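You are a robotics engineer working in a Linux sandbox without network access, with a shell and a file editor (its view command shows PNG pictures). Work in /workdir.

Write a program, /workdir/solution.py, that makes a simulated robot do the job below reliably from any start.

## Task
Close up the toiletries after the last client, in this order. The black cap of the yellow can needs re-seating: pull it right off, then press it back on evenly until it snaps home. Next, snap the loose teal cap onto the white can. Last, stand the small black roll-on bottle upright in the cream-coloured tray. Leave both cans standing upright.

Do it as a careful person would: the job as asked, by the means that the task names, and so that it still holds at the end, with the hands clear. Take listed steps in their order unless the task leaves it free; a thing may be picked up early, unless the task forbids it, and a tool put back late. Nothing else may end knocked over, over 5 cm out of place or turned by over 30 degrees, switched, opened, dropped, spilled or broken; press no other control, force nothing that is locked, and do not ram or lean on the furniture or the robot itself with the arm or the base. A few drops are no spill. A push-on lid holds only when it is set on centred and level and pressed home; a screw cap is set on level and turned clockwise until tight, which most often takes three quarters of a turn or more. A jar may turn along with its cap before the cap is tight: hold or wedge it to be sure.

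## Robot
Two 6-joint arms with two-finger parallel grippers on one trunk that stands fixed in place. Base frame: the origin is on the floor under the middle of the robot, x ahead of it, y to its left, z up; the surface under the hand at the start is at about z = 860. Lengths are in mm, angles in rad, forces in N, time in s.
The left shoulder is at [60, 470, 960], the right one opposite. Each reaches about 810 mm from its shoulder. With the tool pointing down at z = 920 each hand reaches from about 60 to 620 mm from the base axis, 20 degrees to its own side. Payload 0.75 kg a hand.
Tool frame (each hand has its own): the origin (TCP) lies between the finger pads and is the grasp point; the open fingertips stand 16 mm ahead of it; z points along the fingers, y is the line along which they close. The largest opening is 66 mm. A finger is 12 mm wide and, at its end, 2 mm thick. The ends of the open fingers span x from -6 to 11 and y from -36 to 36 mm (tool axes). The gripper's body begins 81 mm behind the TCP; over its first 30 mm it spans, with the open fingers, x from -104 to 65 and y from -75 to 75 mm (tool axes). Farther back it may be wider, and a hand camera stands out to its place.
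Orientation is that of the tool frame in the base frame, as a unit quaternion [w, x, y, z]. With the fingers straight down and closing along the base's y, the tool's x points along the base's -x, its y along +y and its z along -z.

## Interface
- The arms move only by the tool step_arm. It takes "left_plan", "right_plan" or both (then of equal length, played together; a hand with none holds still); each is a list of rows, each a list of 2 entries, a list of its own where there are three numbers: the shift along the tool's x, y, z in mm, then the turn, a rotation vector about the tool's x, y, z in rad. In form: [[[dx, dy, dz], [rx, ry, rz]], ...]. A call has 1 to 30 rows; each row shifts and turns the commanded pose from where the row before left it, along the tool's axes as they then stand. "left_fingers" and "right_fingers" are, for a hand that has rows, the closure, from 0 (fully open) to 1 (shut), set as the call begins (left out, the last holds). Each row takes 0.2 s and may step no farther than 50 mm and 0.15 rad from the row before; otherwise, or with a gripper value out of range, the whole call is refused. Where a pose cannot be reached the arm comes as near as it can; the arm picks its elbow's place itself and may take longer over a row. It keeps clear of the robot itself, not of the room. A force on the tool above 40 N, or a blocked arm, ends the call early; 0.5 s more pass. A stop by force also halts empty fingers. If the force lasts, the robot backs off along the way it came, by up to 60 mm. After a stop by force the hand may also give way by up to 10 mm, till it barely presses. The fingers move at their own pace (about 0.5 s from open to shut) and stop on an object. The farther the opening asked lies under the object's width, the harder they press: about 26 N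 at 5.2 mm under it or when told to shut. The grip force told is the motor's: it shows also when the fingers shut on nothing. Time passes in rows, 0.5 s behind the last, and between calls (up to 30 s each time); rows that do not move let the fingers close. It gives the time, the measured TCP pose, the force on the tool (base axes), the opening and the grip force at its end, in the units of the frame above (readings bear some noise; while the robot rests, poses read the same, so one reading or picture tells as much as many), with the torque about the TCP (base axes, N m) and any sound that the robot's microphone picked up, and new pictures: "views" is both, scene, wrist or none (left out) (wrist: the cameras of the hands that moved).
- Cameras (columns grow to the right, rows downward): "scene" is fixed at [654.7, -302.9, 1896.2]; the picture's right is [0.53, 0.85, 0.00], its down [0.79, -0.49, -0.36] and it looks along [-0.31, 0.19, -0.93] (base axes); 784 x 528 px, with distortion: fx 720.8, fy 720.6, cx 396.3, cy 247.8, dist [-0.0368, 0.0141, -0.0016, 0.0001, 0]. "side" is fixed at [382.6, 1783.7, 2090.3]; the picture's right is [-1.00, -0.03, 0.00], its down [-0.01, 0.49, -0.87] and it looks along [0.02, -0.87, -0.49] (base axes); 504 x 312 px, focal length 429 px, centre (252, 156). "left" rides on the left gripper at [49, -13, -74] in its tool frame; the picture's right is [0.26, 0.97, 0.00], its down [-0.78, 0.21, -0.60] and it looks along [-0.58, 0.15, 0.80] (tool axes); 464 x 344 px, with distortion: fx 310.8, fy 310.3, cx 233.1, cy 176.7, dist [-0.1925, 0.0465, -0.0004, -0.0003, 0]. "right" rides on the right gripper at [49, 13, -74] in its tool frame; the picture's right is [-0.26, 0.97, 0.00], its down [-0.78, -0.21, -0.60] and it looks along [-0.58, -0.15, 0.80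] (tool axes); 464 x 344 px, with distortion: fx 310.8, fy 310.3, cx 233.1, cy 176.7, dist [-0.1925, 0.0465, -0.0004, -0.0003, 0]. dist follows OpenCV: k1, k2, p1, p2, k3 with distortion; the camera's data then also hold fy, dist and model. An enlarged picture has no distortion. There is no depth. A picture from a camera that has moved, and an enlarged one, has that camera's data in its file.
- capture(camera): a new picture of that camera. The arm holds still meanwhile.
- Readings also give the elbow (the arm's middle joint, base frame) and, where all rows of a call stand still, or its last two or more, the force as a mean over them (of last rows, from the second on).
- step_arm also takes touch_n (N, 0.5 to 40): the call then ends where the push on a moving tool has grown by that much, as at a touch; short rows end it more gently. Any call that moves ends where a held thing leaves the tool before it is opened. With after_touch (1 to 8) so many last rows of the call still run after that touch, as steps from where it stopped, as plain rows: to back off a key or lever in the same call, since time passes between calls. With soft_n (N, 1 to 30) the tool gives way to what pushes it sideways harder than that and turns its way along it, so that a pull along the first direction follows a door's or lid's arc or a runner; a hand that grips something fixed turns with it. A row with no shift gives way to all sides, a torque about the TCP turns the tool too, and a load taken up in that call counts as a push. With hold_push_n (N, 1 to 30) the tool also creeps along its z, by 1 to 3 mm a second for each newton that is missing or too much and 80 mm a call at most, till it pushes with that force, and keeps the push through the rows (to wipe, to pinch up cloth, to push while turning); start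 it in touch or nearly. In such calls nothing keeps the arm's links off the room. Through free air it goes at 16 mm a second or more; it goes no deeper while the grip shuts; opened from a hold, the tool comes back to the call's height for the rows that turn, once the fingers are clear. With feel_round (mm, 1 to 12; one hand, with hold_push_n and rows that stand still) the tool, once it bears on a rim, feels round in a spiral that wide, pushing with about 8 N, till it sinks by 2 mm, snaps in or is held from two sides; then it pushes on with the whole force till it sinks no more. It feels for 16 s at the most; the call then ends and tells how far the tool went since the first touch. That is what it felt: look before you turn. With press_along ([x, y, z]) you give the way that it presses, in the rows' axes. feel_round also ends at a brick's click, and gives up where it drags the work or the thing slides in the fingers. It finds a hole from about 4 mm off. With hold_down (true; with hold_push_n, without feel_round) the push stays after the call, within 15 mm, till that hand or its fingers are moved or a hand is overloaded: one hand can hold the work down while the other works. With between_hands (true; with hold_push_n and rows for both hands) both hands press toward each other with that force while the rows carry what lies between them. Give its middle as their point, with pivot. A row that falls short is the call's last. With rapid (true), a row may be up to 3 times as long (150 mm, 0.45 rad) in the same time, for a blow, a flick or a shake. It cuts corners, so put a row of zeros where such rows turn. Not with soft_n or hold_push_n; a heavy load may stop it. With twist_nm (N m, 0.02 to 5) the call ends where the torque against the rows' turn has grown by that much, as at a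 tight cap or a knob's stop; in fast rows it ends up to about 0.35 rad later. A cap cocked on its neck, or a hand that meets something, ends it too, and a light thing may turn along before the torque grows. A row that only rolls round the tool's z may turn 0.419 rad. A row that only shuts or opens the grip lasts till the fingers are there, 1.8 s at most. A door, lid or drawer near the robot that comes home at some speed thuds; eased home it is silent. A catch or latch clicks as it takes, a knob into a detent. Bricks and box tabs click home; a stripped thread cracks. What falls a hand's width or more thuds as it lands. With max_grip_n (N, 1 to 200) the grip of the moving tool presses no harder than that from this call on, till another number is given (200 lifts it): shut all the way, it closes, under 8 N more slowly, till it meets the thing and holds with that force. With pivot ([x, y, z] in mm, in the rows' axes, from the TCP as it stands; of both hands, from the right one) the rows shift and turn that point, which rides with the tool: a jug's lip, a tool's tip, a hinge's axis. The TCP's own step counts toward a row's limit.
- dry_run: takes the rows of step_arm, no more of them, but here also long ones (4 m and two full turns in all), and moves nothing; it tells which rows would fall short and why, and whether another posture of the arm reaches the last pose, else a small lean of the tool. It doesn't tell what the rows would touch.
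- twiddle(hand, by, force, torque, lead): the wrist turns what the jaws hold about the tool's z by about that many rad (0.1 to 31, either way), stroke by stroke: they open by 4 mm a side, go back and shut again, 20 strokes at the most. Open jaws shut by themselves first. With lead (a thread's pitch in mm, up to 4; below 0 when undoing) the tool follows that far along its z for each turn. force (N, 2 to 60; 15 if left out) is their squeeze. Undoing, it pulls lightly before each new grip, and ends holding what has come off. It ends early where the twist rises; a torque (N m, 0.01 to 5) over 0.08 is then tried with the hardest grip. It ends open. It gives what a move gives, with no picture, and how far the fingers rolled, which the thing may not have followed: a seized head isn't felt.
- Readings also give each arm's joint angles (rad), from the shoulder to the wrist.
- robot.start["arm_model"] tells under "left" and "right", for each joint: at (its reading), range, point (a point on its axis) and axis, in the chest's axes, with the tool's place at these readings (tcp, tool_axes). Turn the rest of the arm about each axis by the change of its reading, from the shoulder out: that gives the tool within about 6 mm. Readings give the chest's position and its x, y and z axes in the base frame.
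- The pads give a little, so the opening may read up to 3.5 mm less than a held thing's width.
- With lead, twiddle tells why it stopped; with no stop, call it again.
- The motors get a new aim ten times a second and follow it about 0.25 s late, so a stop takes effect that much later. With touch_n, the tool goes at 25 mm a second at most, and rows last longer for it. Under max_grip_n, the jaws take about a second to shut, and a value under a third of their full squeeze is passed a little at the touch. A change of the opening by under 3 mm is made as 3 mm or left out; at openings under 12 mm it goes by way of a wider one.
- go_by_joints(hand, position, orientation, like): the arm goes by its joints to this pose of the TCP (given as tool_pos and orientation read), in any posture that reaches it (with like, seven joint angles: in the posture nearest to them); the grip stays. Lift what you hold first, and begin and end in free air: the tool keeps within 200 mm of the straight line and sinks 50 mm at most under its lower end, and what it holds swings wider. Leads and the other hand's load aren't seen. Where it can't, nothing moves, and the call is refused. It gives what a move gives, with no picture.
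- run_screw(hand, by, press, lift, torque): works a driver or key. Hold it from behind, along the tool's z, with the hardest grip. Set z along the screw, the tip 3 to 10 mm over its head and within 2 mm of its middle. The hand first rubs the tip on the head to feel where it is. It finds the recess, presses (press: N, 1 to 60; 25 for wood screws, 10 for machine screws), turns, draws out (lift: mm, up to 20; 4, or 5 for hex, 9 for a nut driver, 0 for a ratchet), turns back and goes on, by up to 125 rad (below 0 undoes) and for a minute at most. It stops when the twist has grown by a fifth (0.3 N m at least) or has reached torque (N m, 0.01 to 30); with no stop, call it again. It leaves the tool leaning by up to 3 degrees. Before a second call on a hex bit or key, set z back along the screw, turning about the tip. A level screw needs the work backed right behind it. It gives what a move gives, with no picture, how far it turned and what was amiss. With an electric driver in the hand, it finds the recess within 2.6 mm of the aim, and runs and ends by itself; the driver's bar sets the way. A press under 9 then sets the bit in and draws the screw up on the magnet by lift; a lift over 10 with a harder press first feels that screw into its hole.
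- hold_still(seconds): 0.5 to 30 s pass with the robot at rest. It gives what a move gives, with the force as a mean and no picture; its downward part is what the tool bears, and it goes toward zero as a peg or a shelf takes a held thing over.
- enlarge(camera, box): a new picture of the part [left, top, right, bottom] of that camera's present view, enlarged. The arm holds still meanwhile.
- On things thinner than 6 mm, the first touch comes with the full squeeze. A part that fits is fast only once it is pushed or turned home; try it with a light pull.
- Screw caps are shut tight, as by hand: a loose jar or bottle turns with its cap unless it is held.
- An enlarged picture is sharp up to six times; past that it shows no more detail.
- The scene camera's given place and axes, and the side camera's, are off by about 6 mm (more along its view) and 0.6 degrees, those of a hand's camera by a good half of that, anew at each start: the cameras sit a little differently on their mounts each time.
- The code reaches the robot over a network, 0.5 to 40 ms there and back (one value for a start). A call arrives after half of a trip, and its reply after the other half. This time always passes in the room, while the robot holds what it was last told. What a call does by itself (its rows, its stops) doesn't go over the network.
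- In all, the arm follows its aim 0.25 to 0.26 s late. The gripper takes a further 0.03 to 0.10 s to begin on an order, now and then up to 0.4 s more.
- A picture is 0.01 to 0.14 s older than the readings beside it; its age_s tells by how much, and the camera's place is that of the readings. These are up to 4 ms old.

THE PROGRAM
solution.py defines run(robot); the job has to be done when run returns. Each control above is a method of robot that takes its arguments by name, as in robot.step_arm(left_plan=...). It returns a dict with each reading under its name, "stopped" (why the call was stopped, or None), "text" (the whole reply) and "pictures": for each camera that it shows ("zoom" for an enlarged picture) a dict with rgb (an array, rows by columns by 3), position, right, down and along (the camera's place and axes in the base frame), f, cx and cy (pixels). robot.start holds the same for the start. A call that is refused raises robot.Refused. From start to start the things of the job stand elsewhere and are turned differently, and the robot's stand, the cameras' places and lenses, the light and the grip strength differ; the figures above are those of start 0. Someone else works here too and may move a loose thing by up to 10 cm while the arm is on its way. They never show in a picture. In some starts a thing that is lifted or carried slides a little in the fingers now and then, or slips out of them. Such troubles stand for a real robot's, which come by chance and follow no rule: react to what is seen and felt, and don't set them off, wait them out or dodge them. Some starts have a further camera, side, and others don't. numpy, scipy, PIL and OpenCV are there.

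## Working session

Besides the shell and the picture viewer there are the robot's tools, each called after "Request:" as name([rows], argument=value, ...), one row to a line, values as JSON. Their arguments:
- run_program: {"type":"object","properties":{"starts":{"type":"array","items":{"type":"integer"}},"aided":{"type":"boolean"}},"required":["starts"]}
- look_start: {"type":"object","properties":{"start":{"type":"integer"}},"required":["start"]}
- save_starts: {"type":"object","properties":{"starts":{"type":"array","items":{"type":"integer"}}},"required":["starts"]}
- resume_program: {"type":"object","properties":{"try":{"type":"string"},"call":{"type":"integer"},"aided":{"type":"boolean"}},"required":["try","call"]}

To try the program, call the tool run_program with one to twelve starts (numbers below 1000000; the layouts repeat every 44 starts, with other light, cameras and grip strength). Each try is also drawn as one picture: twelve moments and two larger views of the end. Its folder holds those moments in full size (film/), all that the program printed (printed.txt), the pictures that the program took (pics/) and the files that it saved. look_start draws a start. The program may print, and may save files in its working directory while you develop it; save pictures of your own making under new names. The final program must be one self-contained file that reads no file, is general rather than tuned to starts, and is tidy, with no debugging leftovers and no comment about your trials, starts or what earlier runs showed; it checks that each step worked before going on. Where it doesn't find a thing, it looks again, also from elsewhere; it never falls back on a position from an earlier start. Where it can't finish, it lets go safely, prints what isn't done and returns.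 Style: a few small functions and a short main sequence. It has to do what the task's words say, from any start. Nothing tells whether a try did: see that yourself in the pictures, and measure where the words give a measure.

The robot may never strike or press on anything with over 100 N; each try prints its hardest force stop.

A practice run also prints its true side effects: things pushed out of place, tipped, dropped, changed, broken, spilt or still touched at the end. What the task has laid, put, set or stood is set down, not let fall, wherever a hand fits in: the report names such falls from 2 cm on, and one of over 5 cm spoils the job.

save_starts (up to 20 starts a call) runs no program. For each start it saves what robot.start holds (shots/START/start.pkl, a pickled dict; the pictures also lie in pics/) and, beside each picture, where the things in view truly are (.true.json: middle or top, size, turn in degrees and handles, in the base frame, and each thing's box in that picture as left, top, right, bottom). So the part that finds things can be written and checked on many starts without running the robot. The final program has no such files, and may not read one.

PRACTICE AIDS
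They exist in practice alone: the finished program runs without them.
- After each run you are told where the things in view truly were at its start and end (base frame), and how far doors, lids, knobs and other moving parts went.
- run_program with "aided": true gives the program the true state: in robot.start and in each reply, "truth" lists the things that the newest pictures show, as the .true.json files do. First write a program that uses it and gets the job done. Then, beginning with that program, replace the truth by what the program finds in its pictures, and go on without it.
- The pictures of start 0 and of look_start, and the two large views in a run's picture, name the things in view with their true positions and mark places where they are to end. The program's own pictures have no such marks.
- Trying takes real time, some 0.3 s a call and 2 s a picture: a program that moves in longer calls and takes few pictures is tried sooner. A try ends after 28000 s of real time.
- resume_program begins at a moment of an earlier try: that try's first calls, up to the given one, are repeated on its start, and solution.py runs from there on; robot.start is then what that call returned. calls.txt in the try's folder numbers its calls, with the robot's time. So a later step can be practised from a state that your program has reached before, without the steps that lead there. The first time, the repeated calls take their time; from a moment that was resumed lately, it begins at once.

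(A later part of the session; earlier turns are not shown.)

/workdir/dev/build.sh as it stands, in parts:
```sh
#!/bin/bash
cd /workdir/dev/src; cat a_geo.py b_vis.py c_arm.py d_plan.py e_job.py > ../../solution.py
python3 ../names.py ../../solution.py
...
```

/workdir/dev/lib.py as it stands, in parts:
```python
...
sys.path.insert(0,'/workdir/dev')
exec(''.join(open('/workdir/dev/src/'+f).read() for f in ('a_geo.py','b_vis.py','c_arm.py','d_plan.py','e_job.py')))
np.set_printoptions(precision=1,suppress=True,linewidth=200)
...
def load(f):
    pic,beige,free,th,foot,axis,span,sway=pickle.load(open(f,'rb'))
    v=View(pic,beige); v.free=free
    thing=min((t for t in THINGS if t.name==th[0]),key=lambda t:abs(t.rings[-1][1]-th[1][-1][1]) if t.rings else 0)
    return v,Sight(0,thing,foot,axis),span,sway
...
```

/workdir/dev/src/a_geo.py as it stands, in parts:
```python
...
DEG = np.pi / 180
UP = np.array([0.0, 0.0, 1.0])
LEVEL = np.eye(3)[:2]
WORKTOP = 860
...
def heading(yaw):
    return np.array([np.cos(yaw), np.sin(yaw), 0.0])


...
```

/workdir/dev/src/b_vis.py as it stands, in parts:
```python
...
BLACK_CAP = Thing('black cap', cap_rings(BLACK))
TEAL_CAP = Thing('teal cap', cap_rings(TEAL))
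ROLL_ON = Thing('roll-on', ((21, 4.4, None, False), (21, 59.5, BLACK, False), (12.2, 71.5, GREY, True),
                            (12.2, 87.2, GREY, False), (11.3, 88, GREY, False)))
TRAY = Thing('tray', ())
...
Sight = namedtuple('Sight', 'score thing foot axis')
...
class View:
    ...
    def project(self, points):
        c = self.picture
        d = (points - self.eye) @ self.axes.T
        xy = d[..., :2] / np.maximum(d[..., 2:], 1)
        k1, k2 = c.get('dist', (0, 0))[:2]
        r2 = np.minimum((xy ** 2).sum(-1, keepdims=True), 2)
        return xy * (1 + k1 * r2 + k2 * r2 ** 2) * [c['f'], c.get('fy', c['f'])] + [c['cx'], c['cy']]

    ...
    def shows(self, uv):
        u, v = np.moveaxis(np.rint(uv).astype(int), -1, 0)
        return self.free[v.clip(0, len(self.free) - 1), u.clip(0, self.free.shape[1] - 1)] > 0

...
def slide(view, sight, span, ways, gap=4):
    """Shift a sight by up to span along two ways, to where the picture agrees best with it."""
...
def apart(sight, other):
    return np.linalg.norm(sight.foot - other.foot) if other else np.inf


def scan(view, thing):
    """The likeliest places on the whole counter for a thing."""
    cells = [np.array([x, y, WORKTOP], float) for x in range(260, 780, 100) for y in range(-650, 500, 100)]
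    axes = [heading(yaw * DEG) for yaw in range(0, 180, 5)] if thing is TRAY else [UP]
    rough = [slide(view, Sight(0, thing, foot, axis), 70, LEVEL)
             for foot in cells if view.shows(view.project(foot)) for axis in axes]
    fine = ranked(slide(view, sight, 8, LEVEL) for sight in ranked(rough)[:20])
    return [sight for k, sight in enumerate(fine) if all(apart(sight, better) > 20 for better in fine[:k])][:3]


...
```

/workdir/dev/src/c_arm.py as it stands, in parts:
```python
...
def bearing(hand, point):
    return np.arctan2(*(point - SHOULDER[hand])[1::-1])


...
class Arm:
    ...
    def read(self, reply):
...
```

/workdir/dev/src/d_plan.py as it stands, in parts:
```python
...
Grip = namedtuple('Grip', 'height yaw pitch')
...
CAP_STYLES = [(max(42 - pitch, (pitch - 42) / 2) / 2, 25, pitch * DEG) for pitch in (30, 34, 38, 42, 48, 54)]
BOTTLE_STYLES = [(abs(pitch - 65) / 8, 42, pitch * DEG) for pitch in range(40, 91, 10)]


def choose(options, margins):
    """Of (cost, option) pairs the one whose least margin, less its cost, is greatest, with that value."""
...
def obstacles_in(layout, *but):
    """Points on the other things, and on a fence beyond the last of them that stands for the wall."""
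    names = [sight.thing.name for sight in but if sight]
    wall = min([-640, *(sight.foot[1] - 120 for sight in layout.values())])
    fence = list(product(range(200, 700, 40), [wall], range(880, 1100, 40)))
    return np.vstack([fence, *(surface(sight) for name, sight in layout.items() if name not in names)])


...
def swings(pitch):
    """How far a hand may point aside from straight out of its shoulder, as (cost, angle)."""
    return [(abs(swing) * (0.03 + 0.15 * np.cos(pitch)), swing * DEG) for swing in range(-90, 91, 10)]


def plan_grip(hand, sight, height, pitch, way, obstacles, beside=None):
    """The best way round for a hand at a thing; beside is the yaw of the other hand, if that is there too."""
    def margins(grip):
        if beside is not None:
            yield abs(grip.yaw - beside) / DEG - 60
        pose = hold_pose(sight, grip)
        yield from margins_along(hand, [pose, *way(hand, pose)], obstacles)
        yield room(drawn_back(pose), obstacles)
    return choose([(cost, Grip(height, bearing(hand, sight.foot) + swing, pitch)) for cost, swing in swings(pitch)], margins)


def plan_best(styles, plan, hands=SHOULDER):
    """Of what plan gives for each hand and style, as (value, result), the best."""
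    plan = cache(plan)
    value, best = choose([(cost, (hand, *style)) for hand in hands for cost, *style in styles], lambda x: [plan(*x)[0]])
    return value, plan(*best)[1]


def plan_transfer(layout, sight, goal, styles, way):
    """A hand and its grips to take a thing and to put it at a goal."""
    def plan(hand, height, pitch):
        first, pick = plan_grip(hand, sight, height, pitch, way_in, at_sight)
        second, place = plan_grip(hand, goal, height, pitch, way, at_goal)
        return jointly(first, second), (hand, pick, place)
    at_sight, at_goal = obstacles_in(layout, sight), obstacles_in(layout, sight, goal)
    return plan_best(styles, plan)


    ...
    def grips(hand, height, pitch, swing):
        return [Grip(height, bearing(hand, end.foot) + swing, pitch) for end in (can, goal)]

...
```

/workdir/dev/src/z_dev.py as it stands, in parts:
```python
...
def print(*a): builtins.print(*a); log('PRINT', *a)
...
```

```bash
cd /workdir; cat > dev/moves.py <<'E'
import pickle,glob,sys,numpy as np
for f in sorted(glob.glob(f'/workdir/runs/{sys.argv[1]}*/rec.pkl')):
    try: R=pickle.load(open(f,'rb'))
    except Exception as e: print(f,e); continue
    last={}
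    for n,name,fr,kw,r in R:
        for t in r.get('truth') or []:
            if 'centre' not in t: continue
            c=np.array(t['centre'],float)
            if t['name'] in last and np.linalg.norm(c-last[t['name']][0])>12 and 'cap' not in t['name'] and 'roll' not in t['name']:
                print(f.split('/')[-2],t['name'],last[t['name']][1],n,last[t['name']][0].round(),c.round())
            elif t['name'] in last and np.linalg.norm((c-last[t['name']][0])[:2])>12 and abs(c[2]-last[t['name']][0][2])<2 and c[2]<910:
                print(f.split('/')[-2],t['name'],last[t['name']][1],n,last[t['name']][0].round(),c.round())
            last[t['name']]=c,n
E
python3 dev/moves.py 02 | cut -c1-150; python3 dev/moves.py 017 | cut -c1-150
```

```text
020_start12 rechargeable battery 1 1 [680. -76. 885.] [700. -44. 885.]
020_start12 rechargeable battery 1 1 [700. -44. 885.] [680. -12. 885.]
020_start12 rechargeable battery 1 1 [680. -12. 885.] [700.  20. 885.]
020_start12 charger contact spring 1 1 [864. -90. 883.] [864. -70. 883.]
020_start12 charger contact spring 1 1 [864. -70. 883.] [864. -50. 883.]
020_start12 charger contact spring 1 1 [864. -50. 883.] [864. -30. 883.]
020_start12 rechargeable battery 1 2 [700.  20. 885.] [680. -76. 885.]
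020_start12 rechargeable battery 2 2 [680. -76. 885.] [700. -44. 885.]
020_start12 rechargeable battery 2 2 [700. -44. 885.] [680. -12. 885.]
020_start12 rechargeable battery 2 2 [680. -12. 885.] [700.  20. 885.]
020_start12 charger contact spring 1 2 [864. -30. 883.] [864. -90. 883.]
020_start12 charger contact spring 2 2 [864. -90. 883.] [864. -70. 883.]
020_start12 charger contact spring 2 2 [864. -70. 883.] [864. -50. 883.]
020_start12 charger contact spring 2 2 [864. -50. 883.] [864. -30. 883.]
020_start12 mousse can 2 3 [605. -94. 950.] [ 503. -158.  950.]
020_start12 rechargeable battery 2 3 [700.  20. 885.] [680. -76. 885.]
020_start12 rechargeable battery 3 3 [680. -76. 885.] [700. -44. 885.]
020_start12 rechargeable battery 3 3 [700. -44. 885.] [680. -12. 885.]
020_start12 rechargeable battery 3 3 [680. -12. 885.] [700.  20. 885.]
020_start12 charger contact spring 2 3 [864. -30. 883.] [864. -90. 883.]
020_start12 charger contact spring 3 3 [864. -90. 883.] [864. -70. 883.]
020_start12 rechargeable battery 3 4 [700.  20. 885.] [680. -76. 885.]
020_start12 rechargeable battery 4 4 [680. -76. 885.] [700. -44. 885.]
020_start12 rechargeable battery 4 4 [700. -44. 885.] [680. -12. 885.]
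020_start12 rechargeable battery 4 4 [680. -12. 885.] [700.  20. 885.]
020_start12 charger contact spring 3 4 [864. -70. 883.] [864. -90. 883.]
020_start12 charger contact spring 4 4 [864. -90. 883.] [864. -70. 883.]
020_start12 rechargeable battery 4 5 [700.  20. 885.] [680. -76. 885.]
020_start12 rechargeable battery 5 5 [680. -76. 885.] [700. -44. 885.]
020_start12 rechargeable battery 5 5 [700. -44. 885.] [680. -12. 885.]
020_start12 rechargeable battery 5 5 [680. -12. 885.] [700.  20. 885.]
020_start12 charger contact spring 4 5 [864. -70. 883.] [864. -90. 883.]
020_start12 charger contact spring 5 5 [864. -90. 883.] [864. -70. 883.]
020_start12 rechargeable battery 5 6 [700.  20. 885.] [680. -76. 885.]
020_start12 rechargeable battery 6 6 [680. -76. 885.] [700. -44. 885.]
020_start12 rechargeable battery 6 6 [700. -44. 885.] [680. -12. 885.]
020_start12 rechargeable battery 6 6 [680. -12. 885.] [700.  20. 885.]
020_start12 charger contact spring 5 6 [864. -70. 883.] [864. -90. 883.]
020_start12 charger contact spring 6 6 [864. -90. 883.] [864. -70. 883.]
020_start12 mousse can 6 7 [ 503. -158.  950.] [604. -92. 950.]
020_start12 rechargeable battery 6 7 [700.  20. 885.] [680. -76. 885.]
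020_start12 rechargeable battery 7 7 [680. -76. 885.] [700. -44. 885.]
020_start12 rechargeable battery 7 7 [700. -44. 885.] [680. -12. 885.]
020_start12 rechargeable battery 7 7 [680. -12. 885.] [700.  20. 885.]
020_start12 charger contact spring 6 7 [864. -70. 883.] [864. -90. 883.]
020_start12 charger contact spring 7 7 [864. -90. 883.] [864. -70. 883.]
020_start12 charger contact spring 7 7 [864. -70. 883.] [864. -50. 883.]
020_start12 charger contact spring 7 7 [864. -50. 883.] [864. -30. 883.]
020_start12 rechargeable battery 7 8 [700.  20. 885.] [680. -76. 885.]
020_start12 rechargeable battery 8 8 [680. -76. 885.] [700. -44. 885.]
020_start12 rechargeable battery 8 8 [700. -44. 885.] [680. -12. 885.]
020_start12 rechargeable battery 8 8 [680. -12. 885.] [700.  20. 885.]
020_start12 charger contact spring 7 8 [864. -30. 883.] [864. -90. 883.]
020_start12 charger contact spring 8 8 [864. -90. 883.] [864. -70. 883.]
020_start12 charger contact spring 8 8 [864. -70. 883.] [864. -50. 883.]
020_start12 charger contact spring 8 8 [864. -50. 883.] [864. -30. 883.]
020_start12 rechargeable battery 8 9 [700.  20. 885.] [680. -76. 885.]
020_start12 rechargeable battery 9 9 [680. -76. 885.] [700. -44. 885.]
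020_start12 rechargeable battery 9 9 [700. -44. 885.] [680. -12. 885.]
020_start12 rechargeable battery 9 9 [680. -12. 885.] [700.  20. 885.]
020_start12 charger contact spring 8 9 [864. -30. 883.] [864. -90. 883.]
020_start12 charger contact spring 9 9 [864. -90. 883.] [864. -70. 883.]
020_start12 charger contact spring 9 9 [864. -70. 883.] [864. -50. 883.]
020_start12 charger contact spring 9 9 [864. -50. 883.] [864. -30. 883.]
020_start12 rechargeable battery 9 10 [700.  20. 885.] [680. -76. 885.]
020_start12 rechargeable battery 10 10 [680. -76. 885.] [700. -44. 885.]
020_start12 rechargeable battery 10 10 [700. -44. 885.] [680. -12. 885.]
020_start12 rechargeable battery 10 10 [680. -12. 885.] [700.  20. 885.]
020_start12 charger contact spring 9 10 [864. -30. 883.] [864. -90. 883.]
020_start12 charger contact spring 10 10 [864. -90. 883.] [864. -70. 883.]
020_start12 charger contact spring 10 10 [864. -70. 883.] [864. -50. 883.]
020_start12 charger contact spring 10 10 [864. -50. 883.] [864. -30. 883.]
020_start12 rechargeable battery 10 11 [700.  20. 885.] [680. -76. 885.]
020_start12 rechargeable battery 11 11 [680. -76. 885.] [700. -44. 885.]
020_start12 rechargeable battery 11 11 [700. -44. 885.] [680. -12. 885.]
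020_start12 rechargeable battery 11 11 [680. -12. 885.] [700.  20. 885.]
020_start12 charger contact spring 10 11 [864. -30. 883.] [864. -90. 883.]
020_start12 charger contact spring 11 11 [864. -90. 883.] [864. -70. 883.]
020_start12 charger contact spring 11 11 [864. -70. 883.] [864. -50. 883.]
020_start12 charger contact spring 11 11 [864. -50. 883.] [864. -30. 883.]
020_start12 mousse can 11 12 [605. -92. 950.] [ 503. -159.  950.]
020_start12 rechargeable battery 11 12 [700.  20. 885.] [680. -76. 885.]
020_start12 rechargeable battery 12 12 [680. -76. 885.] [700. -44. 885.]
020_start12 rechargeable battery 12 12 [700. -44. 885.] [680. -12. 885.]
020_start12 rechargeable battery 12 12 [680. -12. 885.] [700.  20. 885.]
020_start12 charger contact spring 11 12 [864. -30. 883.] [864. -90. 883.]
020_start12 charger contact spring 12 12 [864. -90. 883.] [864. -70. 883.]
020_start12 rechargeable battery 12 13 [700.  20. 885.] [680. -76. 885.]
020_start12 rechargeable battery 13 13 [680. -76. 885.] [700. -44. 885.]
020_start12 rechargeable battery 13 13 [700. -44. 885.] [680. -12. 885.]
020_start12 rechargeable battery 13 13 [680. -12. 885.] [700.  20. 885.]
020_start12 charger contact spring 12 13 [864. -70. 883.] [864. -90. 883.]
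020_start12 charger contact spring 13 13 [864. -90. 883.] [864. -70. 883.]
020_start12 rechargeable battery 13 14 [700.  20. 885.] [680. -76. 885.]
020_start12 rechargeable battery 14 14 [680. -76. 885.] [700. -44. 885.]
020_start12 rechargeable battery 14 14 [700. -44. 885.] [680. -12. 885.]
020_start12 rechargeable battery 14 14 [680. -12. 885.] [700.  20. 885.]
020_start12 charger contact spring 13 14 [864. -70. 883.] [864. -90. 883.]
020_start12 charger contact spring 14 14 [864. -90. 883.] [864. -70. 883.]
020_start12 rechargeable battery 14 15 [700.  20. 885.] [680. -76. 885.]
020_start12 rechargeable battery 15 15 [680. -76. 885.] [700. -44. 885.]
020_start12 rechargeable battery 15 15 [700. -44. 885.] [680. -12. 885.]
020_start12 rechargeable battery 15 15 [680. -12. 885.] [700.  20. 885.]
020_start12 charger contact spring 14 15 [864. -70. 883.] [864. -90. 883.]
020_start12 charger contact spring 15 15 [864. -90. 883.] [864. -70. 883.]
020_start12 mousse can 15 16 [ 502. -159.  953.] [603. -94. 951.]
020_start12 rechargeable battery 15 16 [700.  20. 885.] [680. -76. 885.]
020_start12 rechargeable battery 16 16 [680. -76. 885.] [700. -44. 885.]
020_start12 rechargeable battery 16 16 [700. -44. 885.] [680. -12. 885.]
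020_start12 rechargeable battery 16 16 [680. -12. 885.] [700.  20. 885.]
020_start12 charger contact spring 15 16 [864. -70. 883.] [864. -90. 883.]
020_start12 charger contact spring 16 16 [864. -90. 883.] [864. -70. 883.]
020_start12 charger contact spring 16 16 [864. -70. 883.] [864. -50. 883.]
020_start12 rechargeable battery 16 17 [700.  20. 885.] [680. -76. 885.]
020_start12 rechargeable battery 17 17 [680. -76. 885.] [700. -44. 885.]
020_start12 rechargeable battery 17 17 [700. -44. 885.] [680. -12. 885.]
020_start12 rechargeable battery 17 17 [680. -12. 885.] [700.  20. 885.]
020_start12 charger contact spring 16 17 [864. -50. 883.] [864. -90. 883.]
020_start12 charger contact spring 17 17 [864. -90. 883.] [864. -70. 883.]
020_start12 charger contact spring 17 17 [864. -70. 883.] [864. -50. 883.]
020_start12 rechargeable battery 17 18 [700.  20. 885.] [680. -76. 885.]
020_start12 rechargeable battery 18 18 [680. -76. 885.] [700. -44. 885.]
020_start12 rechargeable battery 18 18 [700. -44. 885.] [680. -12. 885.]
020_start12 rechargeable battery 18 18 [680. -12. 885.] [700.  20. 885.]
020_start12 charger contact spring 17 18 [864. -50. 883.] [864. -90. 883.]
020_start12 charger contact spring 18 18 [864. -90. 883.] [864. -70. 883.]
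020_start12 charger contact spring 18 18 [864. -70. 883.] [864. -50. 883.]
020_start12 charger contact spring 18 18 [864. -50. 883.] [864. -30. 883.]
020_start12 rechargeable battery 18 19 [700.  20. 885.] [680. -76. 885.]
020_start12 rechargeable battery 19 19 [680. -76. 885.] [700. -44. 885.]
020_start12 rechargeable battery 19 19 [700. -44. 885.] [680. -12. 885.]
020_start12 rechargeable battery 19 19 [680. -12. 885.] [700.  20. 885.]
020_start12 charger contact spring 18 19 [864. -30. 883.] [864. -90. 883.]
020_start12 charger contact spring 19 19 [864. -90. 883.] [864. -70. 883.]
020_start12 charger contact spring 19 19 [864. -70. 883.] [864. -50. 883.]
020_start12 charger contact spring 19 19 [864. -50. 883.] [864. -30. 883.]
020_start12 rechargeable battery 19 20 [700.  20. 885.] [680. -76. 885.]
020_start12 rechargeable battery 20 20 [680. -76. 885.] [700. -44. 885.]
020_start12 rechargeable battery 20 20 [700. -44. 885.] [680. -12. 885.]
020_start12 rechargeable battery 20 20 [680. -12. 885.] [700.  20. 885.]
020_start12 charger contact spring 19 20 [864. -30. 883.] [864. -90. 883.]
020_start12 charger contact spring 20 20 [864. -90. 883.] [864. -70. 883.]
020_start12 charger contact spring 20 20 [864. -70. 883.] [864. -50. 883.]
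020_start12 charger contact spring 20 20 [864. -50. 883.] [864. -30. 883.]
020_start12 mousse can 20 21 [604. -93. 950.] [ 502. -159.  950.]
020_start12 rechargeable battery 20 21 [700.  20. 885.] [680. -76. 885.]
020_start12 rechargeable battery 21 21 [680. -76. 885.] [700. -44. 885.]
020_start12 rechargeable battery 21 21 [700. -44. 885.] [680. -12. 885.]
020_start12 rechargeable battery 21 21 [680. -12. 885.] [700.  20. 885.]
020_start12 charger contact spring 20 21 [864. -30. 883.] [864. -90. 883.]
020_start12 charger contact spring 21 21 [864. -90. 883.] [864. -70. 883.]
020_start12 rechargeable battery 21 22 [700.  20. 885.] [680. -76. 885.]
020_start12 rechargeable battery 22 22 [680. -76. 885.] [700. -44. 885.]
020_start12 rechargeable battery 22 22 [700. -44. 885.] [680. -12. 885.]
020_start12 rechargeable battery 22 22 [680. -12. 885.] [700.  20. 885.]
020_start12 charger contact spring 21 22 [864. -70. 883.] [864. -90. 883.]
020_start12 charger contact spring 22 22 [864. -90. 883.] [864. -70. 883.]
020_start12 rechargeable battery 22 23 [700.  20. 885.] [680. -76. 885.]
020_start12 rechargeable battery 23 23 [680. -76. 885.] [700. -44. 885.]
020_start12 rechargeable battery 23 23 [700. -44. 885.] [680. -12. 885.]
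020_start12 rechargeable battery 23 23 [680. -12. 885.] [700.  20. 885.]
020_start12 charger contact spring 22 23 [864. -70. 883.] [864. -90. 883.]
020_start12 charger contact spring 23 23 [864. -90. 883.] [864. -70. 883.]
020_start12 rechargeable battery 23 24 [700.  20. 885.] [680. -76. 885.]
020_start12 rechargeable battery 24 24 [680. -76. 885.] [700. -44. 885.]
020_start12 rechargeable battery 24 24 [700. -44. 885.] [680. -12. 885.]
020_start12 rechargeable battery 24 24 [680. -12. 885.] [700.  20. 885.]
020_start12 charger contact spring 23 24 [864. -70. 883.] [864. -90. 883.]
020_start12 charger contact spring 24 24 [864. -90. 883.] [864. -70. 883.]
020_start12 mousse can 24 25 [ 502. -160.  959.] [602. -96. 954.]
020_start12 rechargeable battery 24 25 [700.  20. 885.] [680. -76. 885.]
020_start12 rechargeable battery 25 25 [680. -76. 885.] [700. -44. 885.]
020_start12 rechargeable battery 25 25 [700. -44. 885.] [680. -12. 885.]
020_start12 rechargeable battery 25 25 [680. -12. 885.] [700.  20. 885.]
020_start12 charger contact spring 24 25 [864. -70. 883.] [864. -90. 883.]
020_start12 charger contact spring 25 25 [864. -90. 883.] [864. -70. 883.]
020_start12 charger contact spring 25 25 [864. -70. 883.] [864. -50. 883.]
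020_start12 rechargeable battery 25 26 [700.  20. 885.] [680. -76. 885.]
020_start12 rechargeable battery 26 26 [680. -76. 885.] [700. -44. 885.]
020_start12 rechargeable battery 26 26 [700. -44. 885.] [680. -12. 885.]
020_start12 rechargeable battery 26 26 [680. -12. 885.] [700.  20. 885.]
020_start12 charger contact spring 25 26 [864. -50. 883.] [864. -90. 883.]
020_start12 charger contact spring 26 26 [864. -90. 883.] [864. -70. 883.]
020_start12 charger contact spring 26 26 [864. -70. 883.] [864. -50. 883.]
020_start12 rechargeable battery 26 27 [700.  20. 885.] [680. -76. 885.]
020_start12 rechargeable battery 27 27 [680. -76. 885.] [700. -44. 885.]
020_start12 rechargeable battery 27 27 [700. -44. 885.] [680. -12. 885.]
020_start12 rechargeable battery 27 27 [680. -12. 885.] [700.  20. 885.]
020_start12 charger contact spring 26 27 [864. -50. 883.] [864. -90. 883.]
020_start12 charger contact spring 27 27 [864. -90. 883.] [864. -70. 883.]
020_start12 charger contact spring 27 27 [864. -70. 883.] [864. -50. 883.]
020_start12 charger contact spring 27 27 [864. -50. 883.] [864. -30. 883.]
020_start12 rechargeable battery 27 28 [700.  20. 885.] [680. -76. 885.]
020_start12 rechargeable battery 28 28 [680. -76. 885.] [700. -44. 885.]
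020_start12 rechargeable battery 28 28 [700. -44. 885.] [680. -12. 885.]
020_start12 rechargeable battery 28 28 [680. -12. 885.] [700.  20. 885.]
020_start12 charger contact spring 27 28 [864. -30. 883.] [864. -90. 883.]
020_start12 charger contact spring 28 28 [864. -90. 883.] [864. -70. 883.]
020_start12 charger contact spring 28 28 [864. -70. 883.] [864. -50. 883.]
020_start12 charger contact spring 28 28 [864. -50. 883.] [864. -30. 883.]
020_start12 rechargeable battery 28 29 [700.  20. 885.] [680. -76. 885.]
020_start12 rechargeable battery 29 29 [680. -76. 885.] [700. -44. 885.]
020_start12 rechargeable battery 29 29 [700. -44. 885.] [680. -12. 885.]
020_start12 rechargeable battery 29 29 [680. -12. 885.] [700.  20. 885.]
020_start12 charger contact spring 28 29 [864. -30. 883.] [864. -90. 883.]
020_start12 charger contact spring 29 29 [864. -90. 883.] [864. -70. 883.]
< truncated lines 207-16707 >
...6 [720. 320. 896.] [660. 300. 896.]
017_start9 nail polish bottle 76 76 [660. 300. 896.] [720. 320. 896.]
017_start9 rechargeable battery 75 76 [680. -26. 885.] [680.  38. 885.]
017_start9 rechargeable battery 76 76 [680.  38. 885.] [700.  70. 885.]
017_start9 rechargeable battery 76 76 [700.  70. 885.] [700.   6. 885.]
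017_start9 rechargeable battery 76 76 [700.   6. 885.] [680. -26. 885.]
017_start9 nail polish bottle 76 77 [720. 320. 896.] [660. 300. 896.]
017_start9 rechargeable battery 76 77 [680. -26. 885.] [680.  38. 885.]
017_start9 rechargeable battery 77 77 [680.  38. 885.] [700.  70. 885.]
017_start9 nail polish bottle 77 77 [660. 300. 896.] [720. 320. 896.]
017_start9 rechargeable battery 77 77 [700.  70. 885.] [700.   6. 885.]
017_start9 rechargeable battery 77 77 [700.   6. 885.] [680. -26. 885.]
017_start9 nail polish bottle 77 78 [720. 320. 896.] [660. 300. 896.]
017_start9 rechargeable battery 77 78 [680. -26. 885.] [680.  38. 885.]
017_start9 rechargeable battery 78 78 [680.  38. 885.] [700.  70. 885.]
017_start9 nail polish bottle 78 78 [660. 300. 896.] [720. 320. 896.]
017_start9 rechargeable battery 78 78 [700.  70. 885.] [700.   6. 885.]
017_start9 rechargeable battery 78 78 [700.   6. 885.] [680. -26. 885.]
017_start9 nail polish bottle 78 79 [720. 320. 896.] [660. 300. 896.]
017_start9 rechargeable battery 78 79 [680. -26. 885.] [680.  38. 885.]
017_start9 rechargeable battery 79 79 [680.  38. 885.] [700.  70. 885.]
017_start9 nail polish bottle 79 79 [660. 300. 896.] [720. 320. 896.]
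017_start9 rechargeable battery 79 79 [700.  70. 885.] [700.   6. 885.]
017_start9 rechargeable battery 79 79 [700.   6. 885.] [680. -26. 885.]
017_start9 nail polish bottle 79 80 [720. 320. 896.] [660. 300. 896.]
017_start9 rechargeable battery 79 80 [680. -26. 885.] [680.  38. 885.]
017_start9 rechargeable battery 80 80 [680.  38. 885.] [700.  70. 885.]
017_start9 rechargeable battery 80 80 [700.  70. 885.] [700.   6. 885.]
017_start9 nail polish bottle 80 80 [660. 300. 896.] [720. 320. 896.]
017_start9 rechargeable battery 80 80 [700.   6. 885.] [680. -26. 885.]
017_start9 nail polish bottle 80 81 [720. 320. 896.] [660. 300. 896.]
017_start9 rechargeable battery 80 81 [680. -26. 885.] [680.  38. 885.]
017_start9 rechargeable battery 81 81 [680.  38. 885.] [700.  70. 885.]
017_start9 rechargeable battery 81 81 [700.  70. 885.] [700.   6. 885.]
017_start9 nail polish bottle 81 81 [660. 300. 896.] [720. 320. 896.]
017_start9 rechargeable battery 81 81 [700.   6. 885.] [680. -26. 885.]
017_start9 nail polish bottle 81 82 [720. 320. 896.] [660. 300. 896.]
017_start9 rechargeable battery 81 82 [680. -26. 885.] [680.  38. 885.]
017_start9 rechargeable battery 82 82 [680.  38. 885.] [700.  70. 885.]
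017_start9 rechargeable battery 82 82 [700.  70. 885.] [700.   6. 885.]
017_start9 nail polish bottle 82 82 [660. 300. 896.] [720. 320. 896.]
017_start9 rechargeable battery 82 82 [700.   6. 885.] [680. -26. 885.]
017_start9 nail polish bottle 82 83 [720. 320. 896.] [660. 300. 896.]
017_start9 rechargeable battery 82 83 [680. -26. 885.] [680.  38. 885.]
017_start9 rechargeable battery 83 83 [680.  38. 885.] [700.  70. 885.]
017_start9 rechargeable battery 83 83 [700.  70. 885.] [700.   6. 885.]
017_start9 nail polish bottle 83 83 [660. 300. 896.] [720. 320. 896.]
017_start9 rechargeable battery 83 83 [700.   6. 885.] [680. -26. 885.]
017_start9 nail polish bottle 83 84 [720. 320. 896.] [660. 300. 896.]
017_start9 rechargeable battery 83 84 [680. -26. 885.] [680.  38. 885.]
017_start9 rechargeable battery 84 84 [680.  38. 885.] [700.  70. 885.]
017_start9 nail polish bottle 84 84 [660. 300. 896.] [720. 320. 896.]
017_start9 rechargeable battery 84 84 [700.  70. 885.] [700.   6. 885.]
017_start9 rechargeable battery 84 84 [700.   6. 885.] [680. -26. 885.]
017_start9 nail polish bottle 84 85 [720. 320. 896.] [660. 300. 896.]
017_start9 rechargeable battery 84 85 [680. -26. 885.] [680.  38. 885.]
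017_start9 rechargeable battery 85 85 [680.  38. 885.] [700.  70. 885.]
017_start9 nail polish bottle 85 85 [660. 300. 896.] [720. 320. 896.]
017_start9 rechargeable battery 85 85 [700.  70. 885.] [700.   6. 885.]
017_start9 rechargeable battery 85 85 [700.   6. 885.] [680. -26. 885.]
017_start9 rechargeable battery 85 86 [680. -26. 885.] [680.  38. 885.]
017_start9 rechargeable battery 86 86 [680.  38. 885.] [680. -26. 885.]
017_start9 rechargeable battery 86 86 [680. -26. 885.] [700.  70. 885.]
017_start9 rechargeable battery 86 86 [700.  70. 885.] [700.   6. 885.]
017_start9 rechargeable battery 86 87 [700.   6. 885.] [680.  38. 885.]
017_start9 rechargeable battery 87 87 [680.  38. 885.] [680. -26. 885.]
017_start9 rechargeable battery 87 87 [680. -26. 885.] [700.  70. 885.]
017_start9 rechargeable battery 87 87 [700.  70. 885.] [700.   6. 885.]
017_start9 rechargeable battery 87 88 [700.   6. 885.] [680.  38. 885.]
017_start9 rechargeable battery 88 88 [680.  38. 885.] [700.  70. 885.]
017_start9 rechargeable battery 88 88 [700.  70. 885.] [680. -26. 885.]
017_start9 rechargeable battery 88 88 [680. -26. 885.] [700.   6. 885.]
017_start9 nail polish bottle 85 88 [720. 320. 896.] [660. 300. 896.]
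017_start9 nail polish bottle 88 88 [660. 300. 896.] [720. 320. 896.]
017_start9 rechargeable battery 88 89 [700.   6. 885.] [680.  38. 885.]
017_start9 rechargeable battery 89 89 [680.  38. 885.] [700.  70. 885.]
017_start9 rechargeable battery 89 89 [700.  70. 885.] [680. -26. 885.]
017_start9 rechargeable battery 89 89 [680. -26. 885.] [700.   6. 885.]
017_start9 nail polish bottle 88 89 [720. 320. 896.] [660. 300. 896.]
017_start9 nail polish bottle 89 89 [660. 300. 896.] [720. 320. 896.]
017_start9 rechargeable battery 89 90 [700.   6. 885.] [680.  38. 885.]
017_start9 rechargeable battery 90 90 [680.  38. 885.] [700.  70. 885.]
017_start9 rechargeable battery 90 90 [700.  70. 885.] [680. -26. 885.]
017_start9 rechargeable battery 90 90 [680. -26. 885.] [700.   6. 885.]
017_start9 nail polish bottle 89 90 [720. 320. 896.] [660. 300. 896.]
017_start9 nail polish bottle 90 90 [660. 300. 896.] [720. 320. 896.]
017_start9 rechargeable battery 90 91 [700.   6. 885.] [680.  38. 885.]
017_start9 rechargeable battery 91 91 [680.  38. 885.] [700.  70. 885.]
017_start9 rechargeable battery 91 91 [700.  70. 885.] [680. -26. 885.]
017_start9 rechargeable battery 91 91 [680. -26. 885.] [700.   6. 885.]
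017_start9 nail polish bottle 90 91 [720. 320. 896.] [660. 300. 896.]
017_start9 nail polish bottle 91 91 [660. 300. 896.] [720. 320. 896.]
017_start9 rechargeable battery 91 92 [700.   6. 885.] [680.  38. 885.]
017_start9 rechargeable battery 92 92 [680.  38. 885.] [700.  70. 885.]
017_start9 rechargeable battery 92 92 [700.  70. 885.] [680. -26. 885.]
017_start9 rechargeable battery 92 92 [680. -26. 885.] [700.   6. 885.]
017_start9 nail polish bottle 91 92 [720. 320. 896.] [660. 300. 896.]
017_start9 nail polish bottle 92 92 [660. 300. 896.] [720. 320. 896.]
017_start9 rechargeable battery 92 93 [700.   6. 885.] [680.  38. 885.]
017_start9 rechargeable battery 93 93 [680.  38. 885.] [700.  70. 885.]
017_start9 rechargeable battery 93 93 [700.  70. 885.] [680. -26. 885.]
017_start9 rechargeable battery 93 93 [680. -26. 885.] [700.   6. 885.]
017_start9 nail polish bottle 92 93 [720. 320. 896.] [660. 300. 896.]
017_start9 nail polish bottle 93 93 [660. 300. 896.] [720. 320. 896.]
017_start9 rechargeable battery 93 94 [700.   6. 885.] [680.  38. 885.]
017_start9 rechargeable battery 94 94 [680.  38. 885.] [700.  70. 885.]
017_start9 rechargeable battery 94 94 [700.  70. 885.] [680. -26. 885.]
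017_start9 rechargeable battery 94 94 [680. -26. 885.] [700.   6. 885.]
017_start9 nail polish bottle 93 94 [720. 320. 896.] [660. 300. 896.]
017_start9 nail polish bottle 94 94 [660. 300. 896.] [720. 320. 896.]
017_start9 rechargeable battery 94 95 [700.   6. 885.] [680.  38. 885.]
017_start9 rechargeable battery 95 95 [680.  38. 885.] [700.  70. 885.]
017_start9 rechargeable battery 95 95 [700.  70. 885.] [680. -26. 885.]
017_start9 rechargeable battery 95 95 [680. -26. 885.] [700.   6. 885.]
017_start9 nail polish bottle 94 95 [720. 320. 896.] [660. 300. 896.]
017_start9 nail polish bottle 95 95 [660. 300. 896.] [720. 320. 896.]
017_start9 rechargeable battery 95 96 [700.   6. 885.] [680.  38. 885.]
017_start9 rechargeable battery 96 96 [680.  38. 885.] [700.  70. 885.]
017_start9 rechargeable battery 96 96 [700.  70. 885.] [680. -26. 885.]
017_start9 rechargeable battery 96 96 [680. -26. 885.] [700.   6. 885.]
017_start9 nail polish bottle 95 96 [720. 320. 896.] [660. 300. 896.]
017_start9 nail polish bottle 96 96 [660. 300. 896.] [720. 320. 896.]
017_start9 rechargeable battery 96 97 [700.   6. 885.] [680.  38. 885.]
017_start9 rechargeable battery 97 97 [680.  38. 885.] [700.  70. 885.]
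017_start9 rechargeable battery 97 97 [700.  70. 885.] [680. -26. 885.]
017_start9 rechargeable battery 97 97 [680. -26. 885.] [700.   6. 885.]
017_start9 nail polish bottle 96 97 [720. 320. 896.] [660. 300. 896.]
017_start9 nail polish bottle 97 97 [660. 300. 896.] [720. 320. 896.]
017_start9 rechargeable battery 97 98 [700.   6. 885.] [680.  38. 885.]
017_start9 rechargeable battery 98 98 [680.  38. 885.] [700.  70. 885.]
017_start9 rechargeable battery 98 98 [700.  70. 885.] [680. -26. 885.]
017_start9 rechargeable battery 98 98 [680. -26. 885.] [700.   6. 885.]
017_start9 nail polish bottle 97 98 [720. 320. 896.] [660. 300. 896.]
017_start9 nail polish bottle 98 98 [660. 300. 896.] [720. 320. 896.]
017_start9 rechargeable battery 98 99 [700.   6. 885.] [680.  38. 885.]
017_start9 rechargeable battery 99 99 [680.  38. 885.] [700.  70. 885.]
017_start9 rechargeable battery 99 99 [700.  70. 885.] [680. -26. 885.]
017_start9 rechargeable battery 99 99 [680. -26. 885.] [700.   6. 885.]
017_start9 nail polish bottle 98 99 [720. 320. 896.] [660. 300. 896.]
017_start9 nail polish bottle 99 99 [660. 300. 896.] [720. 320. 896.]
017_start9 rechargeable battery 99 100 [700.   6. 885.] [680.  38. 885.]
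017_start9 rechargeable battery 100 100 [680.  38. 885.] [700.  70. 885.]
017_start9 rechargeable battery 100 100 [700.  70. 885.] [680. -26. 885.]
017_start9 rechargeable battery 100 100 [680. -26. 885.] [700.   6. 885.]
017_start9 nail polish bottle 99 100 [720. 320. 896.] [660. 300. 896.]
017_start9 nail polish bottle 100 100 [660. 300. 896.] [720. 320. 896.]
017_start9 rechargeable battery 100 101 [700.   6. 885.] [680.  38. 885.]
017_start9 rechargeable battery 101 101 [680.  38. 885.] [700.  70. 885.]
017_start9 rechargeable battery 101 101 [700.  70. 885.] [680. -26. 885.]
017_start9 rechargeable battery 101 101 [680. -26. 885.] [700.   6. 885.]
017_start9 nail polish bottle 100 101 [720. 320. 896.] [660. 300. 896.]
017_start9 nail polish bottle 101 101 [660. 300. 896.] [720. 320. 896.]
017_start9 rechargeable battery 101 102 [700.   6. 885.] [680.  38. 885.]
017_start9 rechargeable battery 102 102 [680.  38. 885.] [700.  70. 885.]
017_start9 rechargeable battery 102 102 [700.  70. 885.] [680. -26. 885.]
017_start9 rechargeable battery 102 102 [680. -26. 885.] [700.   6. 885.]
017_start9 nail polish bottle 101 102 [720. 320. 896.] [660. 300. 896.]
017_start9 nail polish bottle 102 102 [660. 300. 896.] [720. 320. 896.]
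017_start9 rechargeable battery 102 103 [700.   6. 885.] [680.  38. 885.]
017_start9 rechargeable battery 103 103 [680.  38. 885.] [700.  70. 885.]
017_start9 rechargeable battery 103 103 [700.  70. 885.] [680. -26. 885.]
017_start9 rechargeable battery 103 103 [680. -26. 885.] [700.   6. 885.]
017_start9 nail polish bottle 102 103 [720. 320. 896.] [660. 300. 896.]
017_start9 nail polish bottle 103 103 [660. 300. 896.] [720. 320. 896.]
017_start9 rechargeable battery 103 104 [700.   6. 885.] [680.  38. 885.]
017_start9 rechargeable battery 104 104 [680.  38. 885.] [700.  70. 885.]
017_start9 rechargeable battery 104 104 [700.  70. 885.] [680. -26. 885.]
017_start9 rechargeable battery 104 104 [680. -26. 885.] [700.   6. 885.]
017_start9 nail polish bottle 103 104 [720. 320. 896.] [660. 300. 896.]
017_start9 nail polish bottle 104 104 [660. 300. 896.] [720. 320. 896.]
017_start9 rechargeable battery 104 105 [700.   6. 885.] [680.  38. 885.]
017_start9 rechargeable battery 105 105 [680.  38. 885.] [700.  70. 885.]
017_start9 rechargeable battery 105 105 [700.  70. 885.] [680. -26. 885.]
017_start9 rechargeable battery 105 105 [680. -26. 885.] [700.   6. 885.]
017_start9 nail polish bottle 104 105 [720. 320. 896.] [660. 300. 896.]
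017_start9 nail polish bottle 105 105 [660. 300. 896.] [720. 320. 896.]
017_start9 rechargeable battery 105 122 [700.   6. 885.] [680. -26. 885.]
017_start9 rechargeable battery 122 122 [680. -26. 885.] [700.   6. 885.]
017_start9 rechargeable battery 122 122 [700.   6. 885.] [680.  38. 885.]
017_start9 rechargeable battery 122 123 [680.  38. 885.] [680. -26. 885.]
017_start9 rechargeable battery 123 123 [680. -26. 885.] [700.   6. 885.]
017_start9 rechargeable battery 123 123 [700.   6. 885.] [680.  38. 885.]
017_start9 rechargeable battery 123 124 [680.  38. 885.] [680. -26. 885.]
017_start9 rechargeable battery 124 124 [680. -26. 885.] [700.   6. 885.]
017_start9 rechargeable battery 124 124 [700.   6. 885.] [680.  38. 885.]
017_start9 rechargeable battery 124 125 [680.  38. 885.] [680. -26. 885.]
017_start9 rechargeable battery 125 125 [680. -26. 885.] [700.   6. 885.]
017_start9 rechargeable battery 125 125 [700.   6. 885.] [680.  38. 885.]
017_start9 rechargeable battery 125 125 [680.  38. 885.] [700.  70. 885.]
017_start9 rechargeable battery 125 126 [700.  70. 885.] [680. -26. 885.]
017_start9 rechargeable battery 126 126 [680. -26. 885.] [700.   6. 885.]
017_start9 rechargeable battery 126 126 [700.   6. 885.] [680.  38. 885.]
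017_start9 rechargeable battery 126 126 [680.  38. 885.] [700.  70. 885.]
017_start9 rechargeable battery 126 127 [700.  70. 885.] [680. -26. 885.]
017_start9 rechargeable battery 127 127 [680. -26. 885.] [700.   6. 885.]
017_start9 rechargeable battery 127 127 [700.   6. 885.] [680.  38. 885.]
017_start9 rechargeable battery 127 127 [680.  38. 885.] [700.  70. 885.]
017_start9 rechargeable battery 127 128 [700.  70. 885.] [680. -26. 885.]
017_start9 rechargeable battery 128 128 [680. -26. 885.] [700.   6. 885.]
017_start9 rechargeable battery 128 128 [700.   6. 885.] [680.  38. 885.]
017_start9 rechargeable battery 128 128 [680.  38. 885.] [700.  70. 885.]
017_start9 rechargeable battery 128 129 [700.  70. 885.] [680. -26. 885.]
017_start9 rechargeable battery 129 129 [680. -26. 885.] [700.   6. 885.]
017_start9 rechargeable battery 129 129 [700.   6. 885.] [680.  38. 885.]
017_start9 rechargeable battery 129 129 [680.  38. 885.] [700.  70. 885.]
017_start9 rechargeable battery 129 130 [700.  70. 885.] [680. -26. 885.]
017_start9 rechargeable battery 130 130 [680. -26. 885.] [700.   6. 885.]
017_start9 rechargeable battery 130 130 [700.   6. 885.] [680.  38. 885.]
```

```bash
cd /workdir; cat > dev/moves.py <<'E'
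import pickle,glob,sys,numpy as np
for f in sorted(glob.glob(f'/workdir/runs/{sys.argv[1]}*/rec.pkl')):
    try: R=pickle.load(open(f,'rb'))
    except Exception as e: continue
    last={}; o=[]
    for n,name,fr,kw,r in R:
        for t in r.get('truth') or []:
            if 'centre' not in t or any(w in t['name'] for w in ('battery','spring','polish')): continue
            c=np.array(t['centre'],float); k=t['name']
            if k in last and np.linalg.norm((c-last[k][0])[:2])>12 and abs(c[2]-last[k][0][2])<1 and c[2]<960:
                o.append(f'{k}@{n}:{np.linalg.norm(c-last[k][0]):.0f}')
            last[k]=c,n
    if o: print(f.split('/')[-2],*o[:4])
E
python3 dev/moves.py 02 | cut -c1-150 | head -20; python3 dev/moves.py 017 | cut -c1-150 | head
```

```text
020_start12 mousse can@3:120 mousse can@7:121 mousse can@12:122 mousse can@21:121
023_start23 mousse can@172:214
023_start28 dry shampoo can@8:23 sorting tray@10:29
023_start7 mousse can@78:104 dry shampoo can@160:192
024_start64 mousse can@91:149 dry shampoo can@151:110
024_start65 mousse can@77:138
024_start67 mousse can@76:109
024_start86 mousse can@76:27
```

```bash
cd /workdir; dev/lg 023_start28 0 12 | grep -v CONFIRM | cut -c1-200; dev/lg 024_start86 0 200 | grep "PLAN\|PRINT" | cut -c1-200
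```

```text
 TRUE Y(537,-92,z860,t0) W(451,-29,z860,t0) Ro(301,-357,z860,t0) Bc(537,-92,z1011,t0) Tc(390,180,z860,t0) Tr(508,-268,z860,t0)
 1 jump t=2 r [60 -182.8 1149.3] q5=1.85 F=[1 12 11] w=66.0 e=[-0 2.2 -0.7]
 2 jump t=3 l [264.5 100 1146.5] q5=2.00 F=[12 -22 16] w=66.0 e=[1.2 -3.4 -3.5]
 3 jump t=4 l [60.5 182.2 1149] q5=1.85 F=[0 -13 11] w=66.0 e=[0.5 -2.8 -1]
 SURVEY yellow can* [542 -95] 0.71 | tray [514 -270] 0.63 | white can [456 -33] 0.53 | roll-on [307 -360] 0.43 | teal cap [395 175] 0.68 |
 PLAN plan_pull (4.2 (left h100/y-50/p12 right h176/y58/p42))
 5 jump t=33 l [486.6 -25.2 1141.2] q5=-0.11 F=[-11 16 -6] w=66.0 e=[2.8 1.2 -7.8]
 6 jump t=37 l [487.2 -26.6 1043] q5=-0.37 F=[4 -6 29] w=66.0 e=[3.4 -0.2 53]
 TRUE W(434,-38,z857,t12)
 SEE d00 yellow can s=0.67 top=[531 -95.3 1042.2] d=[-11.2 -0.5 7.9] tilt=[-3.7 -1.1]
 8 glide t=40 l [502.5 -63.2 1048.1] q5=-0.34 F=[-14 15 26] w=66.0 e=[-4 -3.5 68] r=10.0
 TRUE W(443,-59,z858,t19)
 SEE d01 yellow can s=0.64 top=[531.2 -94.2 1041.7] d=[0.2 1.1 -0.5] tilt=[-3.5 -0.5]
 10 glide t=42 l [531.4 -76.8 940.2] q5=-0.23 F=[-13 17 6] w=65.8 e=[3.5 7.6 -29.3] r=3.9
 TRUE Y(542,-91,z860,t0) W(485,-133,z855,t71) Bc(542,-91,z1011,t0) Tr(510,-297,z860,t0)
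 SEE d02 yellow can s=0.59 top=[529.5 -94.8 1040.5] d=[-1.7 -0.6 -1.2] tilt=[-3.6 -0.5]
 12 glide t=43 l [531.4 -93.7 948.9] q5=-0.21 F=[-16 18 3] w=66.0 e=[-2.7 0.3 -17.5] r=1.7
 PLAN plan_slide (28.3 (right h120/y37/p12 h120/y39/p12))
 PLAN plan_pull (18.6 (left h120/y-23/p12 h176/y69/p42))
 PLAN plan_slide (28.3 (right h120/y38/p12 h120/y37/p12))
 PLAN plan_transfer (27.2 (left h25/y-57/p42 h25/y-47/p42))
 PLAN plan_transfer (27.7 (right h42/y13/p70 h42/y66/p70))
PRINT All done
```

```bash
cd /workdir; cp -r dev/src dev/src_v2; cat > /tmp/p.py <<'E'
import re
def sub(f,a,b,n=1):
    s=open('dev/src/'+f).read(); assert s.count(a)>=1,(f,a); open('dev/src/'+f,'w').write(s.replace(a,b) if n==0 else s.replace(a,b,n))
# ---- vision
sub('b_vis.py','''def scan(view, thing):
    """The likeliest places on the whole counter for a thing."""
    cells = [np.array([x, y, WORKTOP], float) for x in range(260, 780, 100) for y in range(-650, 500, 100)]
    axes = [heading(yaw * DEG) for yaw in range(0, 180, 5)] if thing is TRAY else [UP]
    rough = [slide(view, Sight(0, thing, foot, axis), 70, LEVEL)
             for foot in cells if view.shows(view.project(foot)) for axis in axes]
''','''def lies(sight):
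    return sight.thing is not TRAY and sight.axis[2] < 0.5


def scan(view, thing, lying=False):
    """The likeliest places on the whole counter for a thing, standing or lying on its side."""
    z = WORKTOP + (thing.rings[0][0] if lying else 0)
    cells = [np.array([x, y, z], float) for x in range(260, 780, 100) for y in range(-650, 500, 100)]
    yaws = range(0, 360, 10) if lying else range(0, 180, 5) if thing is TRAY else ()
    rough = [slide(view, Sight(0, thing, foot, axis), 70, LEVEL)
             for foot in cells if view.shows(view.project(foot)) for axis in [heading(yaw * DEG) for yaw in yaws] or [UP]]
''')
# ---- planning
sub('d_plan.py','''BOTTLE_STYLES = [(abs(pitch - 65) / 8, 42, pitch * DEG) for pitch in range(40, 91, 10)]
''','''BOTTLE_STYLES = [(abs(pitch - 65) / 8, 42, pitch * DEG) for pitch in range(40, 91, 10)]
FALLEN_STYLES = {ROLL_ON: [(abs(pitch - 26) / 2, 45, pitch * DEG) for pitch in (22, 26)], BLACK_CAP: CAP_STYLES, TEAL_CAP: CAP_STYLES}
''')
sub('d_plan.py','''    return choose([(cost, Grip(height, bearing(hand, sight.foot) + swing, pitch)) for cost, swing in swings(pitch)], margins)
''','''    if lies(sight):
        return choose([(0, Grip(height, np.arctan2(*sight.axis[1::-1]), pitch))], margins)
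    return choose([(cost, Grip(height, bearing(hand, sight.foot) + swing, pitch)) for cost, swing in swings(pitch)], margins)
''')
sub('d_plan.py','''        first, pick = plan_grip(hand, sight, height, pitch, way_in, at_sight)
''','''        first, pick = plan_grip(hand, sight, height, pitch, way_up if lies(sight) else way_in, at_sight)
''')
sub('d_plan.py','''    at_sight, at_goal = obstacles_in(layout, sight), obstacles_in(layout, sight, goal)
    return plan_best(styles, plan)
''','''    at_sight = obstacles_in(layout, sight, lies(sight) and layout.get(TRAY.name))
    at_goal = obstacles_in(layout, sight, goal)
    return plan_best(styles, plan)


def plan_stand(layout, sight):
    """A spot in line with the foremost thing on which to stand a fallen thing up, with the hand and its grips."""
    def plan(spot):
        value, way = plan_transfer(layout, sight, spot, FALLEN_STYLES[sight.thing], way_up)
        return value, (spot, *way)
    front = min(other.foot[0] for other in layout.values() if other is not sight)
    spots = [Sight(1, sight.thing, np.array([front + x, y, WORKTOP]), UP) for x in (0, 40) for y in range(-350, 251, 50)]
    return plan(choose([(apart(spot, sight) / 100, spot) for spot in spots], lambda spot: [plan(spot)[0]])[1])
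''')
E
python3 /tmp/p.py; cat dev/t10.py | head -30; cat dev/src/x3.py
```

```text
exec(open('/workdir/dev/lib.py').read())
from kin import truth,start
np.set_printoptions(precision=0,suppress=True,linewidth=200)
FIX={14:{'dry shampoo cap':(440,130)},21:{'dry shampoo cap':(440,130)},20:{'sorting tray':(636,-201)}}
def mk(s):
    T=truth(s); c=Cell.__new__(Cell); c.arms={h:types.SimpleNamespace(hand=h,load=None) for h in SHOULDER}; c.seen={}
    for n,th in (('mousse can',YELLOW_CAN),('dry shampoo can',WHITE_OPEN),('dry shampoo cap',TEAL_CAP),('roll on bottle',ROLL_ON),('sorting tray',TRAY)):
        t=T.get(n) or dict(centre=FIX[s][n],yaw=20)
        c.seen[th.name]=Sight(1,th,np.r_[t['centre'][:2],860.],heading(t['yaw']*DEG) if th is TRAY else UP)
    return c
def g(hand,foot,grip): return f'h{grip.height:.0f} p{grip.pitch/DEG:.0f} s{(grip.yaw-bearing(hand,foot))/DEG:.0f}'
def rad(s): return [int(np.linalg.norm((s.foot-SHOULDER[h])[:2])) for h in SHOULDER]

def _run(robot):
    import pickle
    cell = Cell(robot); clear(cell)
    out = {'truth': robot.start.get('truth'), 'zoom': [], 'hand': []}
    r = robot.capture(camera='scene'); view = View(r['pictures']['scene']); out['scene'] = view.picture; out['truth'] = r['truth']
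    try: out['side'] = robot.capture(camera='side')['pictures']['side']
    except robot.Refused as e: print('no side', e)
    done = []
    for thing in (YELLOW_CAN, WHITE_OPEN, ROLL_ON, TEAL_CAP, BLACK_CAP, WHITE_CAN):
        places = []
        for sight in scan(view, thing):
            if len(places) < 2 and all(np.linalg.norm(sight.foot - p) > 35 for p in places):
                places.append(sight.foot); uv = view.project(surface(sight)).mean(0)
                if all(np.linalg.norm(uv - d) > 25 for d in done):
                    done.append(uv); size = np.array(view.free.shape[::-1]) // 3
                    corner = np.clip(uv - size / 2, 0, 2 * size).astype(int)
                    out['zoom'].append((uv, robot.enlarge(camera='scene', box=np.r_[corner, corner + size].tolist())['pictures']['zoom']))
    for arm in cell.arms.values():
        for swing, radius, pitch in ((10, 260, 90), (10, 380, 70), (55, 380, 70), (55, 260, 90)):
            yaw = swing * DEG * (1 if arm.hand == 'right' else -1)
            arm.jump((SHOULDER[arm.hand] + radius * heading(yaw) + 210 * UP, aim(yaw, pitch * DEG)))
            v = arm.look(); out['hand'].append((arm.hand, v.picture, v.beige, v.free))
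        park(cell, arm)
    pickle.dump(out, open('views.pkl', 'wb'))
```

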